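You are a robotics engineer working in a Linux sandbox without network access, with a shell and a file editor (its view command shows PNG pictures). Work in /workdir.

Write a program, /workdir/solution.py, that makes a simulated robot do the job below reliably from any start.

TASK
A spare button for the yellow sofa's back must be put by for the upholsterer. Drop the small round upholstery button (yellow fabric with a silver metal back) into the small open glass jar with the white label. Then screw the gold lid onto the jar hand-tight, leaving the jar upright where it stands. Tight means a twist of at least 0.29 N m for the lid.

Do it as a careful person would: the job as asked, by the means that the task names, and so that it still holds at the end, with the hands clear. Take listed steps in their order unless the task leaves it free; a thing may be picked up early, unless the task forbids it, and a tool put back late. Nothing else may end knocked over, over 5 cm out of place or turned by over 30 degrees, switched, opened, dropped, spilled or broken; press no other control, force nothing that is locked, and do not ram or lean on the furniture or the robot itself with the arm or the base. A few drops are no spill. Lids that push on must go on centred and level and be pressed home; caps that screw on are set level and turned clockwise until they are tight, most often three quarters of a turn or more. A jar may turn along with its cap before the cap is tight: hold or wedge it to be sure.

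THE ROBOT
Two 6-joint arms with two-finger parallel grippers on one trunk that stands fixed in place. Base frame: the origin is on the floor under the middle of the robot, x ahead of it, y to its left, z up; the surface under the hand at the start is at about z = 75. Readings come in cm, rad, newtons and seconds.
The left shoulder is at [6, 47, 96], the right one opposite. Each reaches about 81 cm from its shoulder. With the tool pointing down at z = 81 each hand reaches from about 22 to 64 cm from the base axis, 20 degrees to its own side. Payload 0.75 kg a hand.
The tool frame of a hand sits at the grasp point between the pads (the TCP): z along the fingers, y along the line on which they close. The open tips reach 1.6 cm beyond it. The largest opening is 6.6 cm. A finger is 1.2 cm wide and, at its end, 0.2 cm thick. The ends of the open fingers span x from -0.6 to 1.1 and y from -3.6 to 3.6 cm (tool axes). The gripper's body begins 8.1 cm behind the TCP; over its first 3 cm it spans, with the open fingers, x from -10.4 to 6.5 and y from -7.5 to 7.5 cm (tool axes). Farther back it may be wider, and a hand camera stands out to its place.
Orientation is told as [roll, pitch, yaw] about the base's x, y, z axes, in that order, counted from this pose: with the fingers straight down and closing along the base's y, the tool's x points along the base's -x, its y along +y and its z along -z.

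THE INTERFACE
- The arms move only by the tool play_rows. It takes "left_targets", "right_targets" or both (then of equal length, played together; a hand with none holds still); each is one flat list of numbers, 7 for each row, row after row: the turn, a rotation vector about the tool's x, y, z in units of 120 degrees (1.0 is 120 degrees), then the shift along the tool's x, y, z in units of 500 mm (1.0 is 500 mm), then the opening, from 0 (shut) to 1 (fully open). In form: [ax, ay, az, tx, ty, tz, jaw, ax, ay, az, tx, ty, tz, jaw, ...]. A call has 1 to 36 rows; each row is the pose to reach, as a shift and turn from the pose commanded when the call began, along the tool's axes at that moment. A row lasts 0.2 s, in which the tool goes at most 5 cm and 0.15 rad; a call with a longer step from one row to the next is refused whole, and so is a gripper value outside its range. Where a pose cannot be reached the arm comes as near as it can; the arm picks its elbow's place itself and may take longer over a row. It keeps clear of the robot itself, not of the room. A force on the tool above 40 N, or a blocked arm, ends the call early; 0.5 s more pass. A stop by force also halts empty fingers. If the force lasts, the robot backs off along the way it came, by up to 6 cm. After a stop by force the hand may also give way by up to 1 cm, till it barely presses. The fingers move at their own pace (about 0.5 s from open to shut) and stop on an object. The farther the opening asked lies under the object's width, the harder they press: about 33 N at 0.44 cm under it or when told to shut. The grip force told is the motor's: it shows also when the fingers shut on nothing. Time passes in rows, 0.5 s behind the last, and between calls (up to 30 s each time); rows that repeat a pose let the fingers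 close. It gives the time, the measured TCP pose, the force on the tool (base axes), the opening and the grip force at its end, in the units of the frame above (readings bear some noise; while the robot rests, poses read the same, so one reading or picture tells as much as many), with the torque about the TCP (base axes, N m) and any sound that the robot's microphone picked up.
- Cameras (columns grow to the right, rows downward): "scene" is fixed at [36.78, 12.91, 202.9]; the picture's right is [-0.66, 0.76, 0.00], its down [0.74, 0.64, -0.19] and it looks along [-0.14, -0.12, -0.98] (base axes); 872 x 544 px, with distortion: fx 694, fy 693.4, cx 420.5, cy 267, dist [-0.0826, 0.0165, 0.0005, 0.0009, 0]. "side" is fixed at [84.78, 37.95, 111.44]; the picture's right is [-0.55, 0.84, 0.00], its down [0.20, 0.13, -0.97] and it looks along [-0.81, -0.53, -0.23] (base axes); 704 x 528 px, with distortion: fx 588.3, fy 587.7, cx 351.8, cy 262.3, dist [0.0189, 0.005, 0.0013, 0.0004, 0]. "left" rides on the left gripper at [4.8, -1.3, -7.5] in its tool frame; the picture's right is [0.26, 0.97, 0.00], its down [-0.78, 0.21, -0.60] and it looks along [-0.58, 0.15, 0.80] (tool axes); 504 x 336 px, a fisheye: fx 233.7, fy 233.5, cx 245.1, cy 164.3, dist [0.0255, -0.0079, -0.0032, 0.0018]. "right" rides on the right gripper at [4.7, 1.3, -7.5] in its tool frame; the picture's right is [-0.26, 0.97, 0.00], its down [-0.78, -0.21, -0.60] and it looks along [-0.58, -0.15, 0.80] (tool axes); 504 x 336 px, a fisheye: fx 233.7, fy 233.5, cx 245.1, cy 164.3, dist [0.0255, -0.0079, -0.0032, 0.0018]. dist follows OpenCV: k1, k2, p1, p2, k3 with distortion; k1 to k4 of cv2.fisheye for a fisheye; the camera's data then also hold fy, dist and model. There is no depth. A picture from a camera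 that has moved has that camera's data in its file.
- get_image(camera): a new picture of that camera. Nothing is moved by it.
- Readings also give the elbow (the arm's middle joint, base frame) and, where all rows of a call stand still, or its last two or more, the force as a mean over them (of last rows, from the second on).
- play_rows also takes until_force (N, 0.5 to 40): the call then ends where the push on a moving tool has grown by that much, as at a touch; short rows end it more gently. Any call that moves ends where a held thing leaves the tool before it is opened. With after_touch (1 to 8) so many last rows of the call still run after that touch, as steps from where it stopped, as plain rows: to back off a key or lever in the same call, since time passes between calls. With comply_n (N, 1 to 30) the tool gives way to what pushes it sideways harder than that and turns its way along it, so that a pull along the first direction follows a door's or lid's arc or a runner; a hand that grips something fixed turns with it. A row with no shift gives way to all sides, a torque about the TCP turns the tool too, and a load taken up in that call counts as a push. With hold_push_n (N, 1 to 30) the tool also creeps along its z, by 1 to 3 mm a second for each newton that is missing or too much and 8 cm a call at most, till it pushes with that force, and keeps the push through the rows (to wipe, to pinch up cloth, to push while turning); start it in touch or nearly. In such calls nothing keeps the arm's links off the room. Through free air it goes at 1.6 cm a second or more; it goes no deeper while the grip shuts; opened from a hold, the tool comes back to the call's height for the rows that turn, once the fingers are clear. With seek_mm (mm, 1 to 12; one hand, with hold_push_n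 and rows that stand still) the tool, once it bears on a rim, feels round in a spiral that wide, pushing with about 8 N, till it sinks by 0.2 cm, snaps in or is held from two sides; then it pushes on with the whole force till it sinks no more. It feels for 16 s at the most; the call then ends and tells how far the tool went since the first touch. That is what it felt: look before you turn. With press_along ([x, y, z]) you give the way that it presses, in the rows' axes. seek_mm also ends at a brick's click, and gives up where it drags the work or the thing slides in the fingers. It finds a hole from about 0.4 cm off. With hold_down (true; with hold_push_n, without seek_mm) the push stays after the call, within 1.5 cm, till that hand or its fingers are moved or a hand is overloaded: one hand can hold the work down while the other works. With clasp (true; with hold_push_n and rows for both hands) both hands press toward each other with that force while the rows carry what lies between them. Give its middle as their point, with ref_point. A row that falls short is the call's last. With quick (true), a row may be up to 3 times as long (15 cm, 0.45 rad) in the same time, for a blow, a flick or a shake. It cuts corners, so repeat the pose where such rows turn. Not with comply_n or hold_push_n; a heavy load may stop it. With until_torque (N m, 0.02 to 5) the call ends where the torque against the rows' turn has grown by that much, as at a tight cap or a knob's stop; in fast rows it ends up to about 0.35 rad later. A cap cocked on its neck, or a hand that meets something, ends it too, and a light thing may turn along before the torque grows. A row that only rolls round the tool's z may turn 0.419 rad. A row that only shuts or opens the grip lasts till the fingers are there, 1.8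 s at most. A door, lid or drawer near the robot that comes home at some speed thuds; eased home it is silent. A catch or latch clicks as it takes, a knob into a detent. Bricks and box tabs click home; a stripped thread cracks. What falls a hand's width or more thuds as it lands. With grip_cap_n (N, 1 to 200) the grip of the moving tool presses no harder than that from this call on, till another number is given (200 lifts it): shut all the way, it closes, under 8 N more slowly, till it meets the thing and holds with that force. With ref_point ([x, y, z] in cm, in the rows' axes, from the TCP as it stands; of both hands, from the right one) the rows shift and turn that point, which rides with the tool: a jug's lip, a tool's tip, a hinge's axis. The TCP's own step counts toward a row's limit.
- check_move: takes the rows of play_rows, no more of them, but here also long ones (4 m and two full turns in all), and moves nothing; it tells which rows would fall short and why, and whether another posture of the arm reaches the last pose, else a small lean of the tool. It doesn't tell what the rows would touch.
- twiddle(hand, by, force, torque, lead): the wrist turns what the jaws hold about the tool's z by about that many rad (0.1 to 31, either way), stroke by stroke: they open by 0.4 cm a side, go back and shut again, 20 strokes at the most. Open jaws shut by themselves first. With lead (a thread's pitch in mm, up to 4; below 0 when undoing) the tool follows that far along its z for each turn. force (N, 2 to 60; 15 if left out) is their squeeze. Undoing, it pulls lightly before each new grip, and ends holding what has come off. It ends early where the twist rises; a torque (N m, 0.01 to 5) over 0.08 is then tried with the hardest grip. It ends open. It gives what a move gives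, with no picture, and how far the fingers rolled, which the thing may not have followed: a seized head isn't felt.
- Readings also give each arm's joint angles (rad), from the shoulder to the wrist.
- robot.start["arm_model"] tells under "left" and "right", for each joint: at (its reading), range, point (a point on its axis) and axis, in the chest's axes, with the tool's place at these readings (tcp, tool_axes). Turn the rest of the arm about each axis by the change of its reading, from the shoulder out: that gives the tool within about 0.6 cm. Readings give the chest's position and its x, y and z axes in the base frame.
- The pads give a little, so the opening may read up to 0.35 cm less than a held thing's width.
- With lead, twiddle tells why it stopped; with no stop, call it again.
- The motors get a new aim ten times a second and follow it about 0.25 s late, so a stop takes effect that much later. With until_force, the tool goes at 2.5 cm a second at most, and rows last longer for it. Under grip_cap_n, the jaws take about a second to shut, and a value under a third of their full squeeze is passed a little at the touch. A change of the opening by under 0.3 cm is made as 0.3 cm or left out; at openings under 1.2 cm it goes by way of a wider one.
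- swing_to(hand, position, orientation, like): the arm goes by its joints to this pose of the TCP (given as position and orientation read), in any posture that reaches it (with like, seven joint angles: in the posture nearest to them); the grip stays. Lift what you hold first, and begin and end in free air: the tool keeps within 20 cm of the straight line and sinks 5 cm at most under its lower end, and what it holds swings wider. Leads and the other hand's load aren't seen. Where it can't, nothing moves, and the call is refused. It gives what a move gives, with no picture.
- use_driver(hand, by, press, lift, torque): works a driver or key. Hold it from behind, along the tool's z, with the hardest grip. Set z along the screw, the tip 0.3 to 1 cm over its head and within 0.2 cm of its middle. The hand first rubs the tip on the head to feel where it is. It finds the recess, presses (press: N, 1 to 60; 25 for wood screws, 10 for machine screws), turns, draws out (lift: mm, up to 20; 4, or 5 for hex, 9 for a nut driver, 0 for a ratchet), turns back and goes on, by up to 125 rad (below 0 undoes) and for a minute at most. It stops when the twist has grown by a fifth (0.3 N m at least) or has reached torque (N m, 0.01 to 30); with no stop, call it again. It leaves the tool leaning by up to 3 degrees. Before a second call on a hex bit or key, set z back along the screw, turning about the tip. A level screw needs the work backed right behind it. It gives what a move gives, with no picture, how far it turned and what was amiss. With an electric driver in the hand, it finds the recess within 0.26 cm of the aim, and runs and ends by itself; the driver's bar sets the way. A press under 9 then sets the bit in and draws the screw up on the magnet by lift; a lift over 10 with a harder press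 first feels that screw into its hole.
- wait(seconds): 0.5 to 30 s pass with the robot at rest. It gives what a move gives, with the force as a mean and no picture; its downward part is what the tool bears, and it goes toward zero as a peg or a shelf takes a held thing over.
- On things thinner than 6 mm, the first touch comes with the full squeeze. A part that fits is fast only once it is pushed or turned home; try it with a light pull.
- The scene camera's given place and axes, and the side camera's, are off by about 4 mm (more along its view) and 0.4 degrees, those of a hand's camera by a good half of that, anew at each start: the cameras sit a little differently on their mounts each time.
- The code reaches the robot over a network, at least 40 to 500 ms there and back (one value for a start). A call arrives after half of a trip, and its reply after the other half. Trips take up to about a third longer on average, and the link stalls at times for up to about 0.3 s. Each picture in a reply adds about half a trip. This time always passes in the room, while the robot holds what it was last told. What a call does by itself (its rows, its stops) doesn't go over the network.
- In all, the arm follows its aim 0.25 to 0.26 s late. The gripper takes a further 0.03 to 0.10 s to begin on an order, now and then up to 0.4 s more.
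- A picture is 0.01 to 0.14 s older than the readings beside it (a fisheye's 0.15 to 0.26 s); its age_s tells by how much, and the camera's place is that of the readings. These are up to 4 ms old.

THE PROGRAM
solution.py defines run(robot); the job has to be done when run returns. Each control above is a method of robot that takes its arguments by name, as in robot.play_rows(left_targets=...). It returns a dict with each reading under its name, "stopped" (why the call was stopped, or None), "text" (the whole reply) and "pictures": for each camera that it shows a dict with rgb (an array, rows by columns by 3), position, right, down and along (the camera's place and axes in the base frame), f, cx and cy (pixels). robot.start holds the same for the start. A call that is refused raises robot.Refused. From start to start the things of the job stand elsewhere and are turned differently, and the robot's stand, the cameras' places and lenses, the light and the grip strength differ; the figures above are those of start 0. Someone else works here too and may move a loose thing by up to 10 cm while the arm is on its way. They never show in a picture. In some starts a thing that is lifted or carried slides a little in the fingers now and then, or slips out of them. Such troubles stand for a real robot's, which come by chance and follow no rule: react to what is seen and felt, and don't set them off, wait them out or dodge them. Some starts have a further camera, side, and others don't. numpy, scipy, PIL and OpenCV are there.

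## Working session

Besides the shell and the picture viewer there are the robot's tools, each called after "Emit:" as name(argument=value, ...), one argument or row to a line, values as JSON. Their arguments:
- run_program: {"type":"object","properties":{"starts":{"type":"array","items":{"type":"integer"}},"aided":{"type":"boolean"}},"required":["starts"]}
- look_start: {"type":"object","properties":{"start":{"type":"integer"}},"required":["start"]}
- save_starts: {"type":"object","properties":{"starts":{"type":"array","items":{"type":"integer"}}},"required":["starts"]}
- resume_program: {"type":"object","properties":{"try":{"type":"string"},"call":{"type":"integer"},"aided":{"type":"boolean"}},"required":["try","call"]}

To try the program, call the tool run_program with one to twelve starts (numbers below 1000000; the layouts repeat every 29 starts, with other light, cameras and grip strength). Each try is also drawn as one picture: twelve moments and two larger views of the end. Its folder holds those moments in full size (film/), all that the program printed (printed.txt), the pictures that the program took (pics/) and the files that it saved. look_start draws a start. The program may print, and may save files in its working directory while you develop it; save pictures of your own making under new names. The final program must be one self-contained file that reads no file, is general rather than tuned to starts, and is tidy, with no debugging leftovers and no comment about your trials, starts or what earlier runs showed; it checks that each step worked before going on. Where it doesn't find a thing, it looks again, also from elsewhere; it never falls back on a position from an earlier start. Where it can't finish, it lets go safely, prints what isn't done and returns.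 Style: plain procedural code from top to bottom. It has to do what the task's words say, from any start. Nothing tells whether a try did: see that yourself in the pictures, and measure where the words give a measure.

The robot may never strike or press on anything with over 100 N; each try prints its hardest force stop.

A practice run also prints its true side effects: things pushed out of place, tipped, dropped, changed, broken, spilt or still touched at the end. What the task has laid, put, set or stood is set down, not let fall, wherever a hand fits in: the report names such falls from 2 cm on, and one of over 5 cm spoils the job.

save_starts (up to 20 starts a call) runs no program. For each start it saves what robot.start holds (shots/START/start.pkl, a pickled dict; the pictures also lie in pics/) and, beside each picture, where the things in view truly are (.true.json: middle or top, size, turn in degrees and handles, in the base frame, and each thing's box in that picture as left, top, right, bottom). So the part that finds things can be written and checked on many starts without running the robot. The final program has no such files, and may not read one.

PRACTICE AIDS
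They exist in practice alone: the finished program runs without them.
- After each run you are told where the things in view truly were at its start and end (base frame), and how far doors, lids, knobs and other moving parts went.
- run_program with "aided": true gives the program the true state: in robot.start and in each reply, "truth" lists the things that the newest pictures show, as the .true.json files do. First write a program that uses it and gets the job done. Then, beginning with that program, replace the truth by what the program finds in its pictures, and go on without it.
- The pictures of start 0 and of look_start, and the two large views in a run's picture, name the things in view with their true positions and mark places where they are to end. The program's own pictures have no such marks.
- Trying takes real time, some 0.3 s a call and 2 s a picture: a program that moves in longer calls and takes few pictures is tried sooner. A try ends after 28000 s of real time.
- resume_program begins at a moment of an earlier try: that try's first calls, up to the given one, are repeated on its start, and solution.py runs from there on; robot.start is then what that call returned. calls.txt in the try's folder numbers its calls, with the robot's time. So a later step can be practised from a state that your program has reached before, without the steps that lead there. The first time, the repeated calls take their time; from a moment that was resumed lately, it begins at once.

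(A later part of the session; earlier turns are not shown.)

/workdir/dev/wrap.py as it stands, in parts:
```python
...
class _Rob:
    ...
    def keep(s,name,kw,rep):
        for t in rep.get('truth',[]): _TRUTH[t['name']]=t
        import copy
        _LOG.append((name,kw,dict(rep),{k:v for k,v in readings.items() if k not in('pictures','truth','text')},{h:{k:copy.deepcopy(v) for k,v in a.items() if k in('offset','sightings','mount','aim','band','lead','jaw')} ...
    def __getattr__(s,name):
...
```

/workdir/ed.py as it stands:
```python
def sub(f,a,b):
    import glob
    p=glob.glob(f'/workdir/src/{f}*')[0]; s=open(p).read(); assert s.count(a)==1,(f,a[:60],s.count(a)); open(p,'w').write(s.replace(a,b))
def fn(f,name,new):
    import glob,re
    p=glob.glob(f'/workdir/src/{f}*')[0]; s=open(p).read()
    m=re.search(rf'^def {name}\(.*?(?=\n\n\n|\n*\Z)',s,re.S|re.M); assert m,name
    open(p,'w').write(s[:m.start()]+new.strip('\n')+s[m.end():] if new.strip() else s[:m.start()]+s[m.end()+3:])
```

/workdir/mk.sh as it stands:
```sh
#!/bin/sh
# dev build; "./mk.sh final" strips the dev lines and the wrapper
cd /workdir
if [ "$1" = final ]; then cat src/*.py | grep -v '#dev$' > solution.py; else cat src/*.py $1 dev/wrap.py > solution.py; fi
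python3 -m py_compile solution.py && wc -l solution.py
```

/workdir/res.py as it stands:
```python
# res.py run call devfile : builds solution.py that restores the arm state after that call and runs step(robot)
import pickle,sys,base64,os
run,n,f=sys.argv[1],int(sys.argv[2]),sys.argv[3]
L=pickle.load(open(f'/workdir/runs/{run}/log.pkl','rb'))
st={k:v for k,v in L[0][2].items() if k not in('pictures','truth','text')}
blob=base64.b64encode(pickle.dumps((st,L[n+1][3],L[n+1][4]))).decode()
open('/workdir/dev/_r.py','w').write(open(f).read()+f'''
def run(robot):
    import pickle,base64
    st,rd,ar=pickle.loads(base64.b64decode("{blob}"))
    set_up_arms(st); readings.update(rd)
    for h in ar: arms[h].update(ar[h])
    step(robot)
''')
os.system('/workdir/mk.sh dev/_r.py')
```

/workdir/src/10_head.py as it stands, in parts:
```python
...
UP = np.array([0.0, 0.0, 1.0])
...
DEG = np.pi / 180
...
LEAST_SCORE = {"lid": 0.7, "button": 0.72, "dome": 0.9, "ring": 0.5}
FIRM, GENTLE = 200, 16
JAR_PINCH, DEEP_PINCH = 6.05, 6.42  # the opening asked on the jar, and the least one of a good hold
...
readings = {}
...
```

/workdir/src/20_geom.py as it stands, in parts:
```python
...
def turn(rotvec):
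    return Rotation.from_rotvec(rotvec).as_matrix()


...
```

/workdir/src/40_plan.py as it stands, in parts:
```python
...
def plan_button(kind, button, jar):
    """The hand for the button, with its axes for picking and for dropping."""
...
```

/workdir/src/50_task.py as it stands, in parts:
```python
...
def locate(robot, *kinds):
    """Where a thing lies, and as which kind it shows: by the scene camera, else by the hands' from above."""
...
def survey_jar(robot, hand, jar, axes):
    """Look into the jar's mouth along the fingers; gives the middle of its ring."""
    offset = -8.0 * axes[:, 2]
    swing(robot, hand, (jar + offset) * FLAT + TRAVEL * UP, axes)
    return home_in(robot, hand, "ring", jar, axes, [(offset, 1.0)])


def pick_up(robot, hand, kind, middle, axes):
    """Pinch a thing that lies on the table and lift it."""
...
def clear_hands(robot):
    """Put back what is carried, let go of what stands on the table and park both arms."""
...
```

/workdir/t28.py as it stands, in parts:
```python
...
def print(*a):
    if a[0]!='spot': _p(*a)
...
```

Emit:
run_program(
  starts=[13,14,9],
  aided=true,
)

```text
start 13: the program ran to its end; ended at 77 s after 51 calls; force stops 0; side effects: none; picture: runs/025_start13/film.png
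truly, at the start (base frame, cm): upholstery button middle [47.2, 19.6, 75.8], turned 139.0 degrees; button jar middle [44.4, -8.2, 79.6], turned 11.0 degrees; lid middle [35.0, -12.0, 75.7], turned -90.0 degrees; spare sofa leg middle [60.0, -6.0, 87.9], turned -86.0 degrees; fabric swatch middle [59.6, 12.9, 75.1], its own corners [[53.4, 19.8, 75.2], [52.8, 6.8, 75.1], [65.7, 6.1, 75.1], [66.3, 19.1, 75.1]], 100% lying open; spare corner block middle [60.0, -6.0, 76.9], turned -86.0 degrees; fabric swatch middle [59.6, 28.9, 75.1], its own corners [[52.9, 35.3, 75.1], [53.3, 22.4, 75.1], [66.2, 22.6, 75.1], [65.8, 35.5, 75.1]], 100% lying open
truly, at the end (base frame, cm): upholstery button middle [44.2, -8.0, 76.2], turned 161.0 degrees; button jar middle [44.4, -8.2, 79.6], turned 11.0 degrees; lid middle [35.0, -12.0, 75.7], turned -90.0 degrees; fabric swatch middle [59.6, 44.9, 75.1], its own corners [[53.6, 52.0, 75.1], [52.6, 39.1, 75.1], [65.5, 37.9, 75.1], [66.5, 50.8, 75.2]], 100% lying open; fabric swatch middle [59.6, 28.9, 75.1], its own corners [[52.9, 35.3, 75.1], [53.3, 22.4, 75.1], [66.2, 22.6, 75.1], [65.8, 35.5, 75.1]], 100% lying open; armrest cover middle [63.0, -33.4, 76.5], its own corners [[50.6, -17.7, 76.5], [50.7, -47.1, 76.5], [73.4, -48.1, 76.9], [73.4, -18.9, 76.6]], 100% lying open; pressing board middle [62.8, -33.0, 75.7], turned -90.0 degrees
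truly, parts that move: dial turns from 0 (shut) to 355 (open) degrees: 0 at the start, 0 to 0 on the way, 0 at the end

start 14: the program ran to its end; ended at 62 s after 46 calls; force stops 0; side effects: none; picture: runs/025_start14/film.png
truly, at the start (base frame, cm): upholstery button middle [34.9, 18.0, 75.8], turned 96.0 degrees; button jar middle [40.7, 4.7, 79.6], turned -109.0 degrees; lid middle [35.0, -12.0, 75.7], turned -90.0 degrees; spare sofa leg middle [60.0, -6.0, 87.9], turned -86.0 degrees; spare corner block middle [60.0, -6.0, 76.9], turned -86.0 degrees; fabric swatch middle [59.6, 12.9, 75.1], its own corners [[53.4, 19.7, 75.2], [52.8, 6.8, 75.1], [65.7, 6.1, 75.1], [66.3, 19.0, 75.1]], 100% lying open
truly, at the end (base frame, cm): upholstery button middle [40.7, 5.1, 76.2], turned 136.0 degrees; button jar middle [40.7, 4.7, 79.6], turned -109.0 degrees; lid middle [35.0, -12.0, 75.7], turned -90.0 degrees; fabric swatch middle [59.6, 44.9, 75.1], its own corners [[53.6, 52.0, 75.1], [52.6, 39.0, 75.1], [65.5, 37.9, 75.1], [66.5, 50.8, 75.2]], 100% lying open; fabric swatch middle [59.6, 28.9, 75.1], its own corners [[52.9, 35.3, 75.1], [53.3, 22.4, 75.1], [66.2, 22.6, 75.1], [65.8, 35.5, 75.1]], 100% lying open; armrest cover middle [63.0, -33.4, 76.5], its own corners [[50.6, -17.7, 76.5], [50.7, -47.1, 76.5], [73.4, -48.1, 76.9], [73.4, -18.9, 76.6]], 100% lying open; pressing board middle [62.8, -33.0, 75.7], turned -90.0 degrees

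start 9: the program ran to its end; ended at 86 s after 64 calls; force stops 0; side effects: none; picture: runs/025_start9/film.png
truly, at the start (base frame, cm): upholstery button middle [30.4, -2.2, 75.8], turned 75.0 degrees; button jar middle [45.7, -8.4, 79.6], turned -80.0 degrees; lid middle [35.0, -17.0, 75.7], turned -90.0 degrees; spare sofa leg middle [60.0, -11.0, 87.9], turned -86.0 degrees; fabric swatch middle [59.6, 7.9, 75.1], its own corners [[53.4, 14.7, 75.2], [52.8, 1.8, 75.1], [65.7, 1.1, 75.1], [66.3, 14.0, 75.1]], 100% lying open
truly, at the end (base frame, cm): upholstery button middle [45.3, -8.8, 76.2], turned 90.0 degrees; button jar middle [45.7, -8.4, 79.6], turned -80.0 degrees; lid middle [35.0, -17.0, 75.7], turned -90.0 degrees; fabric swatch middle [59.6, 39.9, 75.1], its own corners [[53.6, 47.0, 75.1], [52.6, 34.0, 75.1], [65.5, 32.9, 75.1], [66.5, 45.8, 75.2]], 100% lying open; armrest cover middle [63.0, -38.4, 76.5], its own corners [[50.6, -22.7, 76.5], [50.7, -52.1, 76.5], [73.4, -53.1, 76.9], [73.4, -23.9, 76.6]], 100% lying open; pressing board middle [62.8, -38.0, 75.7], turned -90.0 degrees; fabric swatch middle [59.6, 55.9, 75.1], its own corners [[52.8, 62.2, 75.1], [53.4, 49.3, 75.1], [66.3, 49.7, 75.1], [65.7, 62.6, 75.1]], 100% lying open; fabric swatch middle [59.6, 23.9, 75.1], its own corners [[52.9, 30.3, 75.1], [53.3, 17.4, 75.1], [66.2, 17.6, 75.1], [65.8, 30.5, 75.1]], 100% lying open
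!Trouble: the button does not show where it should
```

```bash
cd /workdir && for r in 13 14 9; do python3 show.py 025_start$r 0 130 | grep -B1 -A4 "^touch" | cut -c1-125; done; sed -i "s/'band','lead','jaw')/'band','lead','jaw','load')/" dev/wrap.py; cat > dev/e22.py <<'E'
def step(robot):
    for k in range(5):
        try:
            clear_hands(robot)
            jar = locate(robot, "ring")[0]
            button, kind = locate(robot, "button", "dome")
            hand, pick, drop = plan_button(kind, button, jar)
            if k==0: survey_jar(robot, hand, jar, drop)
            pick_up(robot, hand, kind, button, turn(UP*DEG*[0,30,-30,60,-45][k])@pick)
            print('!ok',kind,readings[hand+'_grip_width'],_TRUTH['upholstery button'])
        except Trouble as t: print('!',t)
E
python3 res.py 024_start13 74 dev/e22.py
```

```text
#26 l3 p[46.79 19.43 76.78] F5,-3,5 T-0.2 w4.39 g0
touch -0.021484493324294363 [0.03 0.06 -0.17]
#27 l1 p[46.19 19.29 76.73] F-12,5,12 T0.1 w2.48 g14 u[46.7 19.5 75.9]y138t2
#28 l5 p[46.03 19.37 78.55] F12,-6,-9 T0.14 w2.2 g15 u[46.5 19.5 77.7]y138t1
#29 l8 p[45.65 22.22 91.77] F-0,-0,-8 T0.18 w2.2 g14 u[46.0 22.1 91.2]y138t1
#30 l11 p[42.3 -3.96 91.93] F-11,16,-0 T-0.01 w2.2 g14 u[42.3 -4.5 91.5]y161t3
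#22 l3 p[35.06 18.01 76.83] F-3,4,6 T-0.09 w4.39 g0
touch 0.1071972665973675 [-0.07 0.03 -0.2]
#23 l1 p[35.07 17.92 76.83] F-0,0,6 T-0.13 w2.27 g12 u[35.1 18.0 75.9]y97t1
#24 l5 p[35.01 18.04 78.72] F0,-0,-11 T0.06 w2.2 g14 u[35.0 18.1 77.8]y96t2
#25 l8 p[35.07 19.1 91.95] F1,-1,-9 T0.07 w2.2 g14 u[35.0 19.0 91.0]y96t1
#26 l8 p[39.6 7.07 91.89] F-11,13,-2 T-0.01 w2.2 g14 u[39.3 6.8 91.0]y136t1
#39 r3 p[35.25 -7.89 77.11] F-8,-11,6 T-0.05 w4.39 g0
touch -0.06730570815476256 [-0.02 -0.01 -0.1]
#40 r1 p[35.33 -7.86 77.08] F-8,-12,4 T0.06 w2.24 g12 u[35.3 -8.4 75.9]y83t3
#41 r5 p[35.18 -7.96 78.83] F-1,-3,-10 T0.01 w2.18 g14 u[35.1 -8.5 77.6]y83t3
#42 r9 p[34.05 -8.45 92.63] F-1,-1,-10 T0.02 w2.18 g14 u[34.0 -8.9 91.4]y84t3
#43 r4 p[43.97 -9.89 92.65] F-16,-14,-3 T-0.03 w2.18 g14 u[43.8 -10.3 91.4]y90t2
1022 solution.py
```

Emit:
resume_program(
  try="024_start13",
  call=74,
  aided=true,
)

```text
start 13: the program ran to its end; ended at 316 s after 118 calls; force stops 0; side effects: button is still touched; picture: runs/026_start13/film.png
truly, at the start (base frame, cm): upholstery button middle [47.2, 19.6, 75.8], turned 139.0 degrees; button jar middle [44.4, -8.2, 79.6], turned 11.0 degrees; lid middle [35.0, -12.0, 75.7], turned -90.0 degrees; spare sofa leg middle [60.0, -6.0, 87.9], turned -86.0 degrees; fabric swatch middle [59.6, 12.9, 75.1], its own corners [[53.4, 19.8, 75.2], [52.8, 6.8, 75.1], [65.7, 6.1, 75.1], [66.3, 19.1, 75.1]], 100% lying open; spare corner block middle [60.0, -6.0, 76.9], turned -86.0 degrees; fabric swatch middle [59.6, 28.9, 75.1], its own corners [[52.9, 35.3, 75.1], [53.3, 22.4, 75.1], [66.2, 22.6, 75.1], [65.8, 35.5, 75.1]], 100% lying open
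truly, at the end (base frame, cm): upholstery button middle [38.5, -4.7, 91.5], turned -63.0 degrees; button jar middle [46.1, -8.2, 79.6], turned 17.0 degrees; lid middle [35.0, -12.0, 75.7], turned -90.0 degrees; spare sofa leg middle [60.0, -6.0, 87.9], turned -86.0 degrees; spare corner block middle [60.0, -6.0, 76.9], turned -86.0 degrees; fabric swatch middle [59.6, 12.9, 75.1], its own corners [[53.4, 19.8, 75.2], [52.8, 6.8, 75.1], [65.7, 6.1, 75.1], [66.3, 19.1, 75.1]], 100% lying open; pressing board middle [62.8, -33.0, 75.7], turned -90.0 degrees; fabric swatch middle [59.6, 44.9, 75.1], its own corners [[53.6, 52.0, 75.1], [52.6, 39.1, 75.1], [65.5, 37.9, 75.1], [66.5, 50.8, 75.2]], 100% lying open; armrest cover middle [63.0, -33.4, 76.5], its own corners [[50.6, -17.7, 76.5], [50.7, -47.1, 76.5], [73.4, -48.1, 76.9], [73.4, -18.9, 76.6]], 100% lying open; fabric swatch middle [59.6, 28.9, 75.1], its own corners [[52.9, 35.3, 75.1], [53.3, 22.4, 75.1], [66.2, 22.6, 75.1], [65.8, 35.5, 75.1]], 100% lying open
truly, parts that move: sticky lint roll turns from 0 (shut) to 360 (open) degrees: -0 at the start, -0 to -0 on the way, -0 at the end; dial turns from 0 (shut) to 355 (open) degrees: 0 at the start, 0 to 0 on the way, 0 at the end
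!ok dome 1.31 {'name': 'upholstery button', 'centre': [37.3, -2.8, 91.7], 'size': [2.8, 2.8, 1.7], 'yaw': 147.0, 'tilt': 98, 'foot_top_z': [89.6, 93.8]}
!ok dome 2.2 {'name': 'upholstery button', 'centre': [36.9, -4.5, 91.2], 'size': [2.8, 2.8, 1.7], 'yaw': 118.0, 'tilt': 143, 'foot_top_z': [89.5, 92.8]}
! the dome is not in the fingers
!ok dome 1.66 {'name': 'upholstery button', 'centre': [37.7, -8.1, 91.3], 'size': [2.8, 2.8, 1.7], 'yaw': -34.0, 'tilt': 137, 'foot_top_z': [89.5, 93.1]}
!ok dome 1.85 {'name': 'upholstery button', 'centre': [38.5, -4.7, 91.4], 'size': [2.8, 2.8, 1.7], 'yaw': -63.0, 'tilt': 145, 'foot_top_z': [89.6, 93.2]}
```

```bash
cd /workdir && python3 - <<'E'
from ed import *
sub('10','FIRM, GENTLE = 200, 16','FIRM, GENTLE = 200, 12')
E
./mk.sh
```

```text
1004 solution.py
```

Emit:
run_program(
  starts=[17,18,19,20,21,22,23,24,25,26,28],
  aided=true,
)

```text
start 17: the program ran to its end; ended at 324 s after 213 calls; force stops 0; side effects: none; picture: runs/027_start17/film.png
truly, at the start (base frame, cm): upholstery button middle [29.7, -1.0, 75.8], turned 177.0 degrees; button jar middle [43.3, -0.4, 79.6], turned 63.0 degrees; lid middle [35.0, -12.0, 75.7], turned -90.0 degrees; spare sofa leg middle [60.0, -6.0, 87.9], turned -86.0 degrees
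truly, at the end (base frame, cm): upholstery button middle [43.0, -0.9, 76.2], turned 121.0 degrees; button jar middle [43.1, -0.6, 79.6], turned 64.0 degrees; fabric swatch middle [59.6, 44.9, 75.1], its own corners [[53.6, 52.0, 75.1], [52.6, 39.1, 75.1], [65.5, 37.9, 75.1], [66.5, 50.8, 75.2]], 100% lying open; armrest cover middle [63.0, -33.4, 76.5], its own corners [[50.6, -17.7, 76.5], [50.7, -47.1, 76.5], [73.4, -48.1, 76.9], [73.4, -18.9, 76.6]], 100% lying open; pressing board middle [62.8, -33.0, 75.7], turned -90.0 degrees; fabric swatch middle [59.6, 28.9, 75.1], its own corners [[52.9, 35.3, 75.1], [53.3, 22.4, 75.1], [66.2, 22.6, 75.1], [65.8, 35.5, 75.1]], 100% lying open; iron heat dial middle [62.0, -68.5, 83.5], turned to 0.0 degrees (shut 0.0, open 270.0)
truly, parts that move: iron heat dial turns from 0 (shut) to 270 (open) degrees: 0 at the start, 0 to 0 on the way, 0 at the end; dial turns from 0 (shut) to 355 (open) degrees: 0 at the start, 0 to 0 on the way, 0 at the end
!seat [-0.16 -0.01  1.46] [0.  0.  1.4]
!tight 269.0 [0.01 0.05 0.29 0.38 0.48 0.59]

start 18: the program ran to its end; ended at 354 s after 216 calls; force stops 0; side effects: none; picture: runs/027_start18/film.png
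truly, at the start (base frame, cm): upholstery button middle [46.1, 6.6, 75.8], turned -144.0 degrees; button jar middle [40.8, -5.1, 79.6], turned -124.0 degrees; lid middle [35.0, -17.0, 75.7], turned -90.0 degrees; spare sofa leg middle [60.0, -11.0, 87.9], turned -86.0 degrees; spare corner block middle [60.0, -11.0, 76.9], turned -86.0 degrees; fabric swatch middle [59.6, 7.9, 75.1], its own corners [[53.4, 14.7, 75.2], [52.8, 1.8, 75.1], [65.7, 1.1, 75.1], [66.3, 14.0, 75.1]], 100% lying open; fabric swatch middle [59.6, 23.9, 75.1], its own corners [[52.9, 30.3, 75.1], [53.3, 17.4, 75.1], [66.2, 17.6, 75.1], [65.8, 30.5, 75.1]], 100% lying open; armrest cover middle [63.0, -38.4, 76.5], its own corners [[50.6, -22.7, 76.5], [50.7, -52.1, 76.5], [73.4, -53.1, 76.9], [73.4, -23.9, 76.6]], 100% lying open; pressing board middle [62.8, -38.0, 75.7], turned -90.0 degrees; sewing drawer middle [47.0, 19.7, 63.7], slid to 0.0 (shut 0.0, open 32.0)
truly, at the end (base frame, cm): upholstery button middle [40.5, -5.3, 76.2], turned -136.0 degrees; button jar middle [40.6, -5.7, 79.6], turned -121.0 degrees; fabric swatch middle [59.6, 39.9, 75.1], its own corners [[53.6, 47.0, 75.1], [52.6, 34.0, 75.1], [65.5, 32.9, 75.1], [66.5, 45.8, 75.2]], 100% lying open; lid middle [40.6, -5.7, 83.9], turned -8.0 degrees; armrest cover middle [63.0, -38.4, 76.5], its own corners [[50.6, -22.7, 76.5], [50.7, -52.1, 76.5], [73.4, -53.1, 76.9], [73.4, -23.9, 76.6]], 100% lying open; pressing board middle [62.8, -38.0, 75.7], turned -90.0 degrees; fabric swatch middle [59.6, 55.9, 75.1], its own corners [[52.8, 62.2, 75.1], [53.4, 49.3, 75.1], [66.3, 49.7, 75.1], [65.7, 62.6, 75.1]], 100% lying open; fabric swatch middle [59.6, 23.9, 75.1], its own corners [[52.9, 30.3, 75.1], [53.3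, 17.4, 75.1], [66.2, 17.6, 75.1], [65.8, 30.5, 75.1]], 100% lying open
truly, parts that move: sewing drawer slides from 0 (shut) to 320 (open) mm: 0 at the start, 0 to 0 on the way, 0 at the end; dial turns from 0 (shut) to 355 (open) degrees: 0 at the start, 0 to 0 on the way, 0 at the end; sticky lint roll turns from 0 (shut) to 360 (open) degrees: -0 at the start, -0 to -0 on the way, -0 at the end; linen drawer slides from 0 (shut) to 320 (open) mm: 0 at the start, 0 to 0 on the way, 0 at the end
!seat [-0.05  0.02  1.6 ] [0.  0.1 1.6]
!tight 265.0 [-0.03  0.1   0.31  0.37  0.38  0.47]

start 19: the program ran to its end; ended at 315 s after 223 calls; force stops 0; side effects: none; picture: runs/027_start19/film.png
truly, at the start (base frame, cm): upholstery button middle [36.5, -7.5, 75.8], turned -96.0 degrees; button jar middle [45.6, -12.4, 79.6], turned 90.0 degrees; armrest cover middle [63.0, -38.4, 76.5], its own corners [[50.6, -22.7, 76.5], [50.7, -52.1, 76.5], [73.4, -53.1, 76.9], [73.4, -23.9, 76.6]], 100% lying open; pressing board middle [62.8, -38.0, 75.7], turned -90.0 degrees; lid middle [35.0, -17.0, 75.7], turned -90.0 degrees; spare sofa leg middle [60.0, -11.0, 87.9], turned -86.0 degrees; spare corner block middle [60.0, -11.0, 76.9], turned -86.0 degrees; iron heat dial middle [62.0, -73.5, 83.5], turned to 0.0 degrees (shut 0.0, open 270.0); fabric swatch middle [59.6, 7.9, 75.1], its own corners [[53.4, 14.7, 75.2], [52.8, 1.8, 75.1], [65.7, 1.1, 75.1], [66.3, 14.0, 75.1]], 100% lying open
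truly, at the end (base frame, cm): upholstery button middle [45.8, -12.7, 76.2], turned -65.0 degrees; button jar middle [45.8, -12.4, 79.6], turned 87.0 degrees; lid middle [45.8, -12.4, 83.9], turned 107.0 degrees; fabric swatch middle [59.6, 39.9, 75.1], its own corners [[53.6, 47.0, 75.1], [52.6, 34.0, 75.1], [65.5, 32.9, 75.1], [66.5, 45.8, 75.2]], 100% lying open; armrest cover middle [63.0, -38.4, 76.5], its own corners [[50.6, -22.7, 76.5], [50.7, -52.1, 76.5], [73.4, -53.1, 76.9], [73.4, -23.9, 76.6]], 100% lying open; fabric swatch middle [59.6, 55.9, 75.1], its own corners [[52.8, 62.2, 75.1], [53.4, 49.3, 75.1], [66.3, 49.7, 75.1], [65.7, 62.6, 75.1]], 100% lying open; pressing board middle [62.8, -38.0, 75.7], turned -90.0 degrees; fabric swatch middle [59.6, 23.9, 75.1], its own corners [[52.9, 30.3, 75.1], [53.3, 17.4, 75.1], [66.2, 17.6, 75.1], [65.8, 30.5, 75.1]], 100% lying open
truly, parts that move: iron heat dial turns from 0 (shut) to 270 (open) degrees: 0 at the start, 0 to 0 on the way, 0 at the end; dial turns from 0 (shut) to 355 (open) degrees: 0 at the start, 0 to 0 on the way, 0 at the end
!seat [0.21 0.12 2.29] [0.2 0.  2.2]
!seat [-0.18 -0.02  1.48] [0.  0.  1.4]
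!tight 269.0 [0.04 0.02 0.27 0.37 0.53 0.66]

start 20: the program ran to its end; ended at 316 s after 220 calls; force stops 0; side effects: none; picture: runs/027_start20/film.png
truly, at the start (base frame, cm): upholstery button middle [33.1, 11.5, 75.8], turned 107.0 degrees; button jar middle [49.0, -2.2, 79.6], turned -152.0 degrees; lid middle [40.0, -17.0, 75.7], turned -90.0 degrees; spare sofa leg middle [65.0, -11.0, 87.9], turned -86.0 degrees
truly, at the end (base frame, cm): upholstery button middle [48.2, -2.9, 76.2], turned 145.0 degrees; button jar middle [48.7, -3.2, 79.6], turned -166.0 degrees; fabric swatch middle [64.6, 39.9, 75.1], its own corners [[58.6, 47.0, 75.1], [57.6, 34.0, 75.1], [70.5, 32.9, 75.1], [71.5, 45.8, 75.2]], 100% lying open
truly, parts that move: sewing drawer slides from 0 (shut) to 320 (open) mm: 0 at the start, 0 to 0 on the way, 0 at the end; dial turns from 0 (shut) to 355 (open) degrees: 0 at the start, 0 to 0 on the way, 0 at the end
!seat [0.02 0.   1.57] [0.1 0.  1.4]
!tight 271.0 [0.05 0.2  0.29 0.4  0.4  0.36]

start 21: the program ran to its end; ended at 317 s after 236 calls; force stops 0; side effects: none; picture: runs/027_start21/film.png
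truly, at the start (base frame, cm): upholstery button middle [39.1, 12.8, 75.8], turned -18.0 degrees; button jar middle [38.6, -2.5, 79.6], turned 29.0 degrees; lid middle [35.0, -12.0, 75.7], turned -90.0 degrees; spare sofa leg middle [60.0, -6.0, 87.9], turned -86.0 degrees; spare corner block middle [60.0, -6.0, 76.9], turned -86.0 degrees
truly, at the end (base frame, cm): upholstery button middle [38.5, -3.5, 76.2], turned -56.0 degrees; button jar middle [38.5, -3.6, 79.6], turned 30.0 degrees; fabric swatch middle [59.6, 28.9, 75.1], its own corners [[52.9, 35.3, 75.1], [53.3, 22.4, 75.1], [66.2, 22.6, 75.1], [65.8, 35.5, 75.1]], 100% lying open; lid middle [38.5, -3.6, 83.9], turned -16.0 degrees; armrest cover middle [63.0, -33.4, 76.5], its own corners [[50.6, -17.7, 76.5], [50.7, -47.1, 76.5], [73.4, -48.1, 76.9], [73.4, -18.9, 76.6]], 100% lying open; pressing board middle [62.8, -33.0, 75.7], turned -90.0 degrees
!Trouble: the button does not show where it should
!seat [0.02 0.03 1.46] [0.  0.  1.4]
!tight 271.0 [0.04 0.11 0.21 0.36 0.51 0.46]

start 22: the program ran to its end; ended at 314 s after 220 calls; force stops 0; side effects: none; picture: runs/027_start22/film.png
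truly, at the start (base frame, cm): upholstery button middle [46.3, 5.3, 75.8], turned 36.0 degrees; button jar middle [46.0, -4.3, 79.6], turned -163.0 degrees; lid middle [35.0, -12.0, 75.7], turned -90.0 degrees; spare sofa leg middle [60.0, -6.0, 87.9], turned -86.0 degrees; fabric swatch middle [59.6, 12.9, 75.1], its own corners [[53.4, 19.8, 75.2], [52.8, 6.8, 75.1], [65.7, 6.1, 75.1], [66.3, 19.1, 75.1]], 100% lying open
truly, at the end (base frame, cm): upholstery button middle [45.6, -4.9, 76.2], turned 73.0 degrees; button jar middle [45.9, -5.4, 79.6], turned -164.0 degrees; fabric swatch middle [59.6, 44.9, 75.1], its own corners [[53.6, 52.0, 75.1], [52.6, 39.1, 75.1], [65.5, 37.9, 75.1], [66.5, 50.8, 75.2]], 100% lying open; armrest cover middle [63.0, -33.4, 76.5], its own corners [[50.6, -17.7, 76.5], [50.7, -47.1, 76.5], [73.4, -48.1, 76.9], [73.4, -18.9, 76.6]], 100% lying open; fabric swatch middle [59.6, 28.9, 75.1], its own corners [[52.9, 35.3, 75.1], [53.3, 22.4, 75.1], [66.2, 22.6, 75.1], [65.8, 35.5, 75.1]], 100% lying open; lid middle [45.9, -5.4, 83.9], turned 77.0 degrees; pressing board middle [62.8, -33.0, 75.7], turned -90.0 degrees
truly, parts that move: dial turns from 0 (shut) to 355 (open) degrees: 0 at the start, 0 to 0 on the way, 0 at the end
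!seat [-0.03  0.05  1.5 ] [0.  0.  1.4]
!tight 269.0 [0.03 0.18 0.3  0.37 0.43 0.41]

start 23: the program ran to its end; ended at 334 s after 257 calls; force stops 0; side effects: none; picture: runs/027_start23/film.png
truly, at the start (base frame, cm): upholstery button middle [47.6, 14.8, 75.8], turned 134.0 degrees; button jar middle [41.0, 2.5, 79.6], turned -24.0 degrees; lid middle [35.0, -17.0, 75.7], turned -90.0 degrees; spare sofa leg middle [60.0, -11.0, 87.9], turned -86.0 degrees; spare corner block middle [60.0, -11.0, 76.9], turned -86.0 degrees; fabric swatch middle [59.6, 23.9, 75.1], its own corners [[52.9, 30.3, 75.1], [53.3, 17.4, 75.1], [66.2, 17.6, 75.1], [65.8, 30.5, 75.1]], 100% lying open
truly, at the end (base frame, cm): upholstery button middle [40.6, 2.1, 76.2], turned 102.0 degrees; button jar middle [40.6, 1.8, 79.6], turned -40.0 degrees; fabric swatch middle [59.6, 39.9, 75.1], its own corners [[53.6, 47.0, 75.1], [52.6, 34.0, 75.1], [65.5, 32.9, 75.1], [66.5, 45.8, 75.2]], 100% lying open; fabric swatch middle [59.6, 55.9, 75.1], its own corners [[52.8, 62.2, 75.1], [53.4, 49.3, 75.1], [66.3, 49.7, 75.1], [65.7, 62.6, 75.1]], 100% lying open; armrest cover middle [63.0, -38.4, 76.5], its own corners [[50.6, -22.7, 76.5], [50.7, -52.1, 76.5], [73.4, -53.1, 76.9], [73.4, -23.9, 76.6]], 100% lying open; pressing board middle [62.8, -38.0, 75.7], turned -90.0 degrees; fabric swatch middle [59.6, 23.9, 75.1], its own corners [[52.9, 30.3, 75.1], [53.3, 17.4, 75.1], [66.2, 17.6, 75.1], [65.8, 30.5, 75.1]], 100% lying open
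truly, parts that move: sewing drawer slides from 0 (shut) to 320 (open) mm: 0 at the start, 0 to 0 on the way, 0 at the end; dial turns from 0 (shut) to 355 (open) degrees: 0 at the start, 0 to 0 on the way, 0 at the end; sticky lint roll turns from 0 (shut) to 360 (open) degrees: -0 at the start, -0 to -0 on the way, -0 at the end; linen drawer slides from 0 (shut) to 320 (open) mm: 0 at the start, 0 to 0 on the way, 0 at the end
!seat [-0.03  0.04  1.48] [0.1 0.  1.4]
!slid 2 270.0 [-0.12 -0.15 -1.07]
!tight 270.0 [0.27 0.39 0.07 0.51 0.19 0.44]

start 24: the program ran to its end; ended at 419 s after 283 calls; force stops 0; side effects: none; picture: runs/027_start24/film.png
truly, at the start (base frame, cm): upholstery button middle [29.6, 9.1, 75.8], turned 44.0 degrees; button jar middle [28.8, -3.3, 79.6], turned -125.0 degrees; lid middle [35.0, -17.0, 75.7], turned -90.0 degrees; spare sofa leg middle [60.0, -11.0, 87.9], turned -86.0 degrees; spare corner block middle [60.0, -11.0, 76.9], turned -86.0 degrees; fabric swatch middle [59.6, 7.9, 75.1], its own corners [[53.4, 14.8, 75.2], [52.8, 1.8, 75.1], [65.7, 1.1, 75.1], [66.3, 14.1, 75.1]], 100% lying open; fabric swatch middle [59.6, 23.9, 75.1], its own corners [[52.9, 30.3, 75.1], [53.3, 17.4, 75.1], [66.2, 17.6, 75.1], [65.8, 30.5, 75.1]], 100% lying open; armrest cover middle [63.0, -38.4, 76.5], its own corners [[50.6, -22.7, 76.5], [50.7, -52.1, 76.5], [73.4, -53.1, 76.9], [73.4, -23.9, 76.6]], 100% lying open; pressing board middle [62.8, -38.0, 75.7], turned -90.0 degrees; sewing drawer middle [47.0, 19.7, 63.7], slid to 0.0 (shut 0.0, open 32.0)
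truly, at the end (base frame, cm): upholstery button middle [28.2, -4.4, 76.0], turned -128.0 degrees; button jar middle [28.3, -4.8, 79.6], turned -134.0 degrees; lid middle [28.3, -4.8, 83.9], turned -49.0 degrees; fabric swatch middle [59.6, 39.9, 75.1], its own corners [[53.6, 47.0, 75.1], [52.6, 34.1, 75.1], [65.5, 32.9, 75.1], [66.5, 45.8, 75.2]], 100% lying open; armrest cover middle [63.0, -38.4, 76.5], its own corners [[50.6, -22.7, 76.5], [50.7, -52.1, 76.5], [73.4, -53.1, 76.9], [73.4, -23.9, 76.6]], 100% lying open; fabric swatch middle [59.6, 55.9, 75.1], its own corners [[52.8, 62.2, 75.1], [53.4, 49.3, 75.1], [66.3, 49.7, 75.1], [65.7, 62.6, 75.1]], 100% lying open; pressing board middle [62.8, -38.0, 75.7], turned -90.0 degrees
truly, parts that move: sewing drawer slides from 0 (shut) to 320 (open) mm: 0 at the start, 0 to 0 on the way, 0 at the end; linen drawer slides from 0 (shut) to 320 (open) mm: 0 at the start, 0 to 0 on the way, 0 at the end
!Trouble: the button is not where it was seen
!Trouble: the button is not in the fingers
!Trouble: the button does not show in the jar
!Trouble: the button is nowhere to be seen
!seat [-0.09 -0.13  1.5 ] [-0.1  0.   1.4]
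!tight 266.0 [0.04 0.01 0.15 0.34 0.43 0.47]

start 25: the program ran to its end; ended at 385 s after 232 calls; force stops 0; side effects: none; picture: runs/027_start25/film.png
truly, at the start (base frame, cm): upholstery button middle [34.4, 18.8, 75.8], turned 49.0 degrees; button jar middle [39.3, -1.3, 79.6], turned 64.0 degrees; lid middle [35.0, -12.0, 75.7], turned -90.0 degrees; spare sofa leg middle [60.0, -6.0, 87.9], turned -86.0 degrees; fabric swatch middle [59.6, 12.9, 75.1], its own corners [[53.4, 19.8, 75.2], [52.8, 6.8, 75.1], [65.7, 6.1, 75.1], [66.3, 19.1, 75.1]], 100% lying open
truly, at the end (base frame, cm): upholstery button middle [38.9, -1.5, 76.2], turned 92.0 degrees; button jar middle [38.9, -2.0, 79.6], turned 57.0 degrees; fabric swatch middle [59.6, 44.9, 75.1], its own corners [[53.6, 52.0, 75.1], [52.6, 39.1, 75.1], [65.5, 37.9, 75.1], [66.5, 50.8, 75.2]], 100% lying open; armrest cover middle [63.0, -33.4, 76.5], its own corners [[50.6, -17.7, 76.5], [50.7, -47.1, 76.5], [73.4, -48.1, 76.9], [73.4, -18.9, 76.6]], 100% lying open; fabric swatch middle [59.6, 28.9, 75.1], its own corners [[52.9, 35.3, 75.1], [53.3, 22.4, 75.1], [66.2, 22.6, 75.1], [65.8, 35.5, 75.1]], 100% lying open; pressing board middle [62.8, -33.0, 75.7], turned -90.0 degrees; lid middle [38.9, -2.0, 83.9], turned -24.0 degrees
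truly, parts that move: dial turns from 0 (shut) to 355 (open) degrees: 0 at the start, 0 to 0 on the way, 0 at the end
!seat [-0.11 -0.06  1.45] [ 0.  -0.1  1.4]
!tight 265.0 [-0.02  0.11  0.15  0.34  0.37  0.59]

start 26: the program ran to its end; ended at 355 s after 218 calls; force stops 0; side effects: none; picture: runs/027_start26/film.png
truly, at the start (base frame, cm): upholstery button middle [37.7, 11.3, 75.8], turned -17.0 degrees; button jar middle [34.8, 2.0, 79.6], turned 47.0 degrees; lid middle [35.0, -12.0, 75.7], turned -90.0 degrees; fabric swatch middle [59.6, 12.9, 75.1], its own corners [[53.4, 19.7, 75.2], [52.8, 6.8, 75.1], [65.7, 6.1, 75.1], [66.3, 19.0, 75.1]], 100% lying open; fabric swatch middle [59.6, 28.9, 75.1], its own corners [[52.9, 35.3, 75.1], [53.3, 22.4, 75.1], [66.2, 22.6, 75.1], [65.8, 35.5, 75.1]], 100% lying open; spare sofa leg middle [60.0, -6.0, 87.9], turned -86.0 degrees; fabric swatch middle [59.6, 44.9, 75.1], its own corners [[53.6, 52.0, 75.1], [52.6, 39.0, 75.1], [65.5, 37.9, 75.1], [66.5, 50.8, 75.2]], 100% lying open; spare corner block middle [60.0, -6.0, 76.9], turned -86.0 degrees
truly, at the end (base frame, cm): upholstery button middle [33.8, 1.7, 76.2], turned -11.0 degrees; button jar middle [33.9, 1.3, 79.6], turned 32.0 degrees; fabric swatch middle [59.6, 44.9, 75.1], its own corners [[53.6, 52.0, 75.1], [52.6, 39.0, 75.1], [65.5, 37.9, 75.1], [66.5, 50.8, 75.2]], 100% lying open; armrest cover middle [63.0, -33.4, 76.5], its own corners [[50.6, -17.7, 76.5], [50.7, -47.1, 76.5], [73.4, -48.1, 76.9], [73.4, -18.9, 76.6]], 100% lying open; pressing board middle [62.8, -33.0, 75.7], turned -90.0 degrees; fabric swatch middle [59.6, 28.9, 75.1], its own corners [[52.9, 35.3, 75.1], [53.3, 22.4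, 75.1], [66.2, 22.6, 75.1], [65.8, 35.5, 75.1]], 100% lying open; lid middle [33.9, 1.3, 83.9], turned 59.0 degrees
!seat [-0.1  -0.08  1.47] [0.  0.  1.4]
!tight 270.0 [-0.01  0.15  0.24  0.4   0.5   0.79]

start 28: the program ran to its end; ended at 445 s after 282 calls; force stops 0; side effects: none; picture: runs/027_start28/film.png
truly, at the start (base frame, cm): upholstery button middle [42.5, -0.9, 75.8], turned -75.0 degrees; button jar middle [35.0, -3.2, 79.6], turned -23.0 degrees; lid middle [35.0, -17.0, 75.7], turned -90.0 degrees; spare sofa leg middle [60.0, -11.0, 87.9], turned -86.0 degrees; fabric swatch middle [59.6, 7.9, 75.1], its own corners [[53.4, 14.8, 75.2], [52.8, 1.8, 75.1], [65.7, 1.1, 75.1], [66.3, 14.1, 75.1]], 100% lying open; spare corner block middle [60.0, -11.0, 76.9], turned -86.0 degrees; fabric swatch middle [59.6, 23.9, 75.1], its own corners [[52.9, 30.3, 75.1], [53.3, 17.4, 75.1], [66.2, 17.6, 75.1], [65.8, 30.5, 75.1]], 100% lying open; sewing drawer middle [47.0, 19.7, 63.7], slid to 0.0 (shut 0.0, open 32.0)
truly, at the end (base frame, cm): upholstery button middle [34.7, -4.1, 76.2], turned -130.0 degrees; button jar middle [34.8, -4.0, 79.6], turned -18.0 degrees; fabric swatch middle [59.6, 39.9, 75.1], its own corners [[53.6, 47.0, 75.1], [52.6, 34.1, 75.1], [65.5, 32.9, 75.1], [66.5, 45.8, 75.2]], 100% lying open; armrest cover middle [63.0, -38.4, 76.5], its own corners [[50.6, -22.7, 76.5], [50.7, -52.1, 76.5], [73.4, -53.1, 76.9], [73.4, -23.9, 76.6]], 100% lying open; fabric swatch middle [59.6, 55.9, 75.1], its own corners [[52.8, 62.2, 75.1], [53.4, 49.3, 75.1], [66.3, 49.7, 75.1], [65.7, 62.6, 75.1]], 100% lying open; pressing board middle [62.8, -38.0, 75.7], turned -90.0 degrees; lid middle [34.8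, -4.0, 83.9], turned -23.0 degrees; fabric swatch middle [59.6, 23.9, 75.1], its own corners [[52.9, 30.3, 75.1], [53.3, 17.4, 75.1], [66.2, 17.6, 75.1], [65.8, 30.5, 75.1]], 100% lying open
truly, parts that move: sewing drawer slides from 0 (shut) to 320 (open) mm: 0 at the start, 0 to 0 on the way, 0 at the end; linen drawer slides from 0 (shut) to 320 (open) mm: 0 at the start, 0 to 0 on the way, 0 at the end
!Trouble: the button is not where it was seen
!Trouble: the ring does not stay in one place
!Trouble: the ring does not stay in one place
!seat [0.04 0.27 2.05] [0.1 0.3 2. ]
!seat [-0.05 -0.06  1.7 ] [0.  0.  1.4]
!tight 270.0 [0.01 0.18 0.32 0.44 0.47 0.81]
```

```bash
cd /workdir && cp -r src src_v4; python3 show.py 027_start24 28 100 | grep -E "^touch|in jar|locate [bd]|Trouble|w[012]\.|pic .* ring" | cut -c1-150; echo; python3 show.py 027_start28 40 100 | grep -E "^touch|Trouble|pic .* ring" | cut -c1-150
```

```text
touch 0.0316403724653469 [-0.03 0.06 -0.14]
#37 l1 p[35.19 2.05 76.63] F4,-4,8 T-0.02 w2.54 g9 u[35.5 2.0 75.9]y35t1
#38 l5 p[35.0 2.31 78.36] F10,-11,-8 T-0.18 w2.34 g10 u[35.3 2.3 77.6]y35t0
#39 l9 p[35.65 4.1 91.89] F-3,1,-9 T0.14 w2.24 g10 u[35.6 3.9 91.1]y35t11
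#40 l9 p[27.83 -0.02 92.2] F9,-17,-1 T0.01 w2.24 g10 u[27.7 -0.2 91.3]y71t12
#41 l3 p[27.63 0.08 89.8] F-0,2,-0 T0.0 w0.0 g13 u[29.4 2.4 75.6]y-161t145 heard: thud stopped in row 3 (left hand): the held thing left the tool; the
!Trouble: the button is not in the fingers
locate button scene [56. 23.25 75.5] 0.41280836
locate dome scene [30. 1.75 75.9] 0.93627113
#51 pic left ring [28.65 -3.53 82.8] d [-0.1 0.22 0.25] tilt [0.15 -0.08] seen 1.00 agree 0.69
touch -0.07089287689461798 [-0.07 0.15 -0.2]
#67 l1 p[29.3 2.33 76.67] F-7,10,5 T0.08 w2.15 g8 u[29.5 2.4 75.6]y-161t146
#68 l5 p[29.27 2.53 78.43] F-2,2,-8 T0.21 w2.05 g10 u[29.4 2.5 77.4]y-161t145
#69 l9 p[29.91 4.28 92.01] F-2,0,-9 T0.13 w2.05 g10 u[29.8 4.2 91.1]y-161t145
#70 l9 p[27.52 0.06 92.26] F9,-18,-1 T0.02 w2.05 g11 u[27.3 -0.1 91.2]y-120t146
#71 l3 p[27.47 -0.11 90.05] F2,-3,6 T0.03 w2.05 g10 u[27.2 -0.2 88.9]y-119t146
#72 pic left ring [28.7 -3.57 82.76] d [0.04 -0.02 -0.04] tilt [-0.3 0.21] seen 0.62 agree 0.44
#73 l4 p[28.77 -2.83 87.5] F-7,17,-0 T0.06 w2.05 g11 u[28.6 -2.9 86.4]y-119t146
#74 pic left ring [28.72 -3.63 82.77] d [0.02 -0.06 0.] tilt [-0.27 0.38] seen 0.72 agree 0.53
#75 l4 p[28.81 -2.91 86.76] F1,-5,6 T0.02 w2.05 g10 u[28.6 -3.0 85.6]y-119t146
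#76 l3 p[28.81 -2.89 86.4] F1,-5,5 T-0.03 w2.05 g10 u[28.7 -3.0 85.3]y-120t146
#77 l3 p[28.85 -2.88 86.12] F-6,15,1 T-0.01 w2.05 g10 u[28.7 -2.9 85.0]y-119t146
#78 l1 p[28.77 -2.93 86.1] F0,-1,-0 T-0.03 w2.84 g0 u[28.6 -3.0 76.0]y-119t146
#79 l4 p[28.76 -2.69 88.79] F-1,-1,-9 T0.02 w2.84 g0
in jar 0.71821475 0.3709818
!Trouble: the button does not show in the jar
locate button scene [56. 23.25 75.5] 0.4079374
locate dome scene [29.25 -3.75 75.9] 0.7264082
locate button left [31. -3.25 75.5] 0.535716
locate dome left [28.75 -3.5 75.9] 0.88688505
locate button right [28.25 -2.5 75.5] 0.61373377
locate dome right [27.25 -2.5 75.9] 0.75863796
!Trouble: the button is nowhere to be seen

#45 pic right ring [34.81 -3.23 82.82] d [0.02 -0.24 0.26] tilt [-0.94 -1.96] seen 0.60 agree 0.40
#47 pic right ring [34.69 -3.12 82.71] d [-0.12 -0.13 0.64] tilt [0.27 -0.74] seen 0.68 agree 0.47
#65 pic left ring [35.03 -3.73 82.72] d [0.28 0.27 0.17] tilt [0.09 1.27] seen 0.89 agree 0.51
#67 pic left ring [34.81 -2.82 82.72] d [0.92 2.47 -0.5] tilt [-0.52 0.27] seen 0.93 agree 0.50
#69 pic left ring [34.4 -3.02 82.84] d [0.14 0.81 -0.2] tilt [-0.3 -0.66] seen 0.88 agree 0.57
#71 pic left ring [34.55 -2.64 82.72] d [0.38 1.39 -0.36] tilt [-0.54 0.22] seen 0.94 agree 0.51
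#73 pic left ring [34.4 -3.12 82.88] d [0.34 1.26 -0.35] tilt [-0.53 -0.66] seen 0.91 agree 0.56
#75 pic left ring [34.58 -2.66 82.72] d [0.37 1.49 -0.39] tilt [-0.75 0.12] seen 0.94 agree 0.53
!Trouble: the ring does not stay in one place
#85 pic left ring [34.53 -2.98 82.78] d [0.28 0.27 0.23] tilt [0.47 -0.36] seen 0.91 agree 0.52
#87 pic left ring [34.53 -2.52 82.77] d [0.82 2.09 -0.49] tilt [-0.27 -0.21] seen 0.95 agree 0.49
#89 pic left ring [34.23 -2.94 82.89] d [0.11 0.72 -0.15] tilt [-0.49 -0.72] seen 0.89 agree 0.57
#91 pic left ring [34.44 -2.25 82.7] d [0.44 1.69 -0.44] tilt [-0.68 0.24] seen 0.89 agree 0.51
#93 pic left ring [34.26 -3. 82.91] d [0.29 0.98 -0.29] tilt [-0.52 -0.73] seen 0.88 agree 0.56
#95 pic left ring [34.52 -2.26 82.69] d [0.44 1.76 -0.46] tilt [-0.49 0.33] seen 0.92 agree 0.50
!Trouble: the ring does not stay in one place
```

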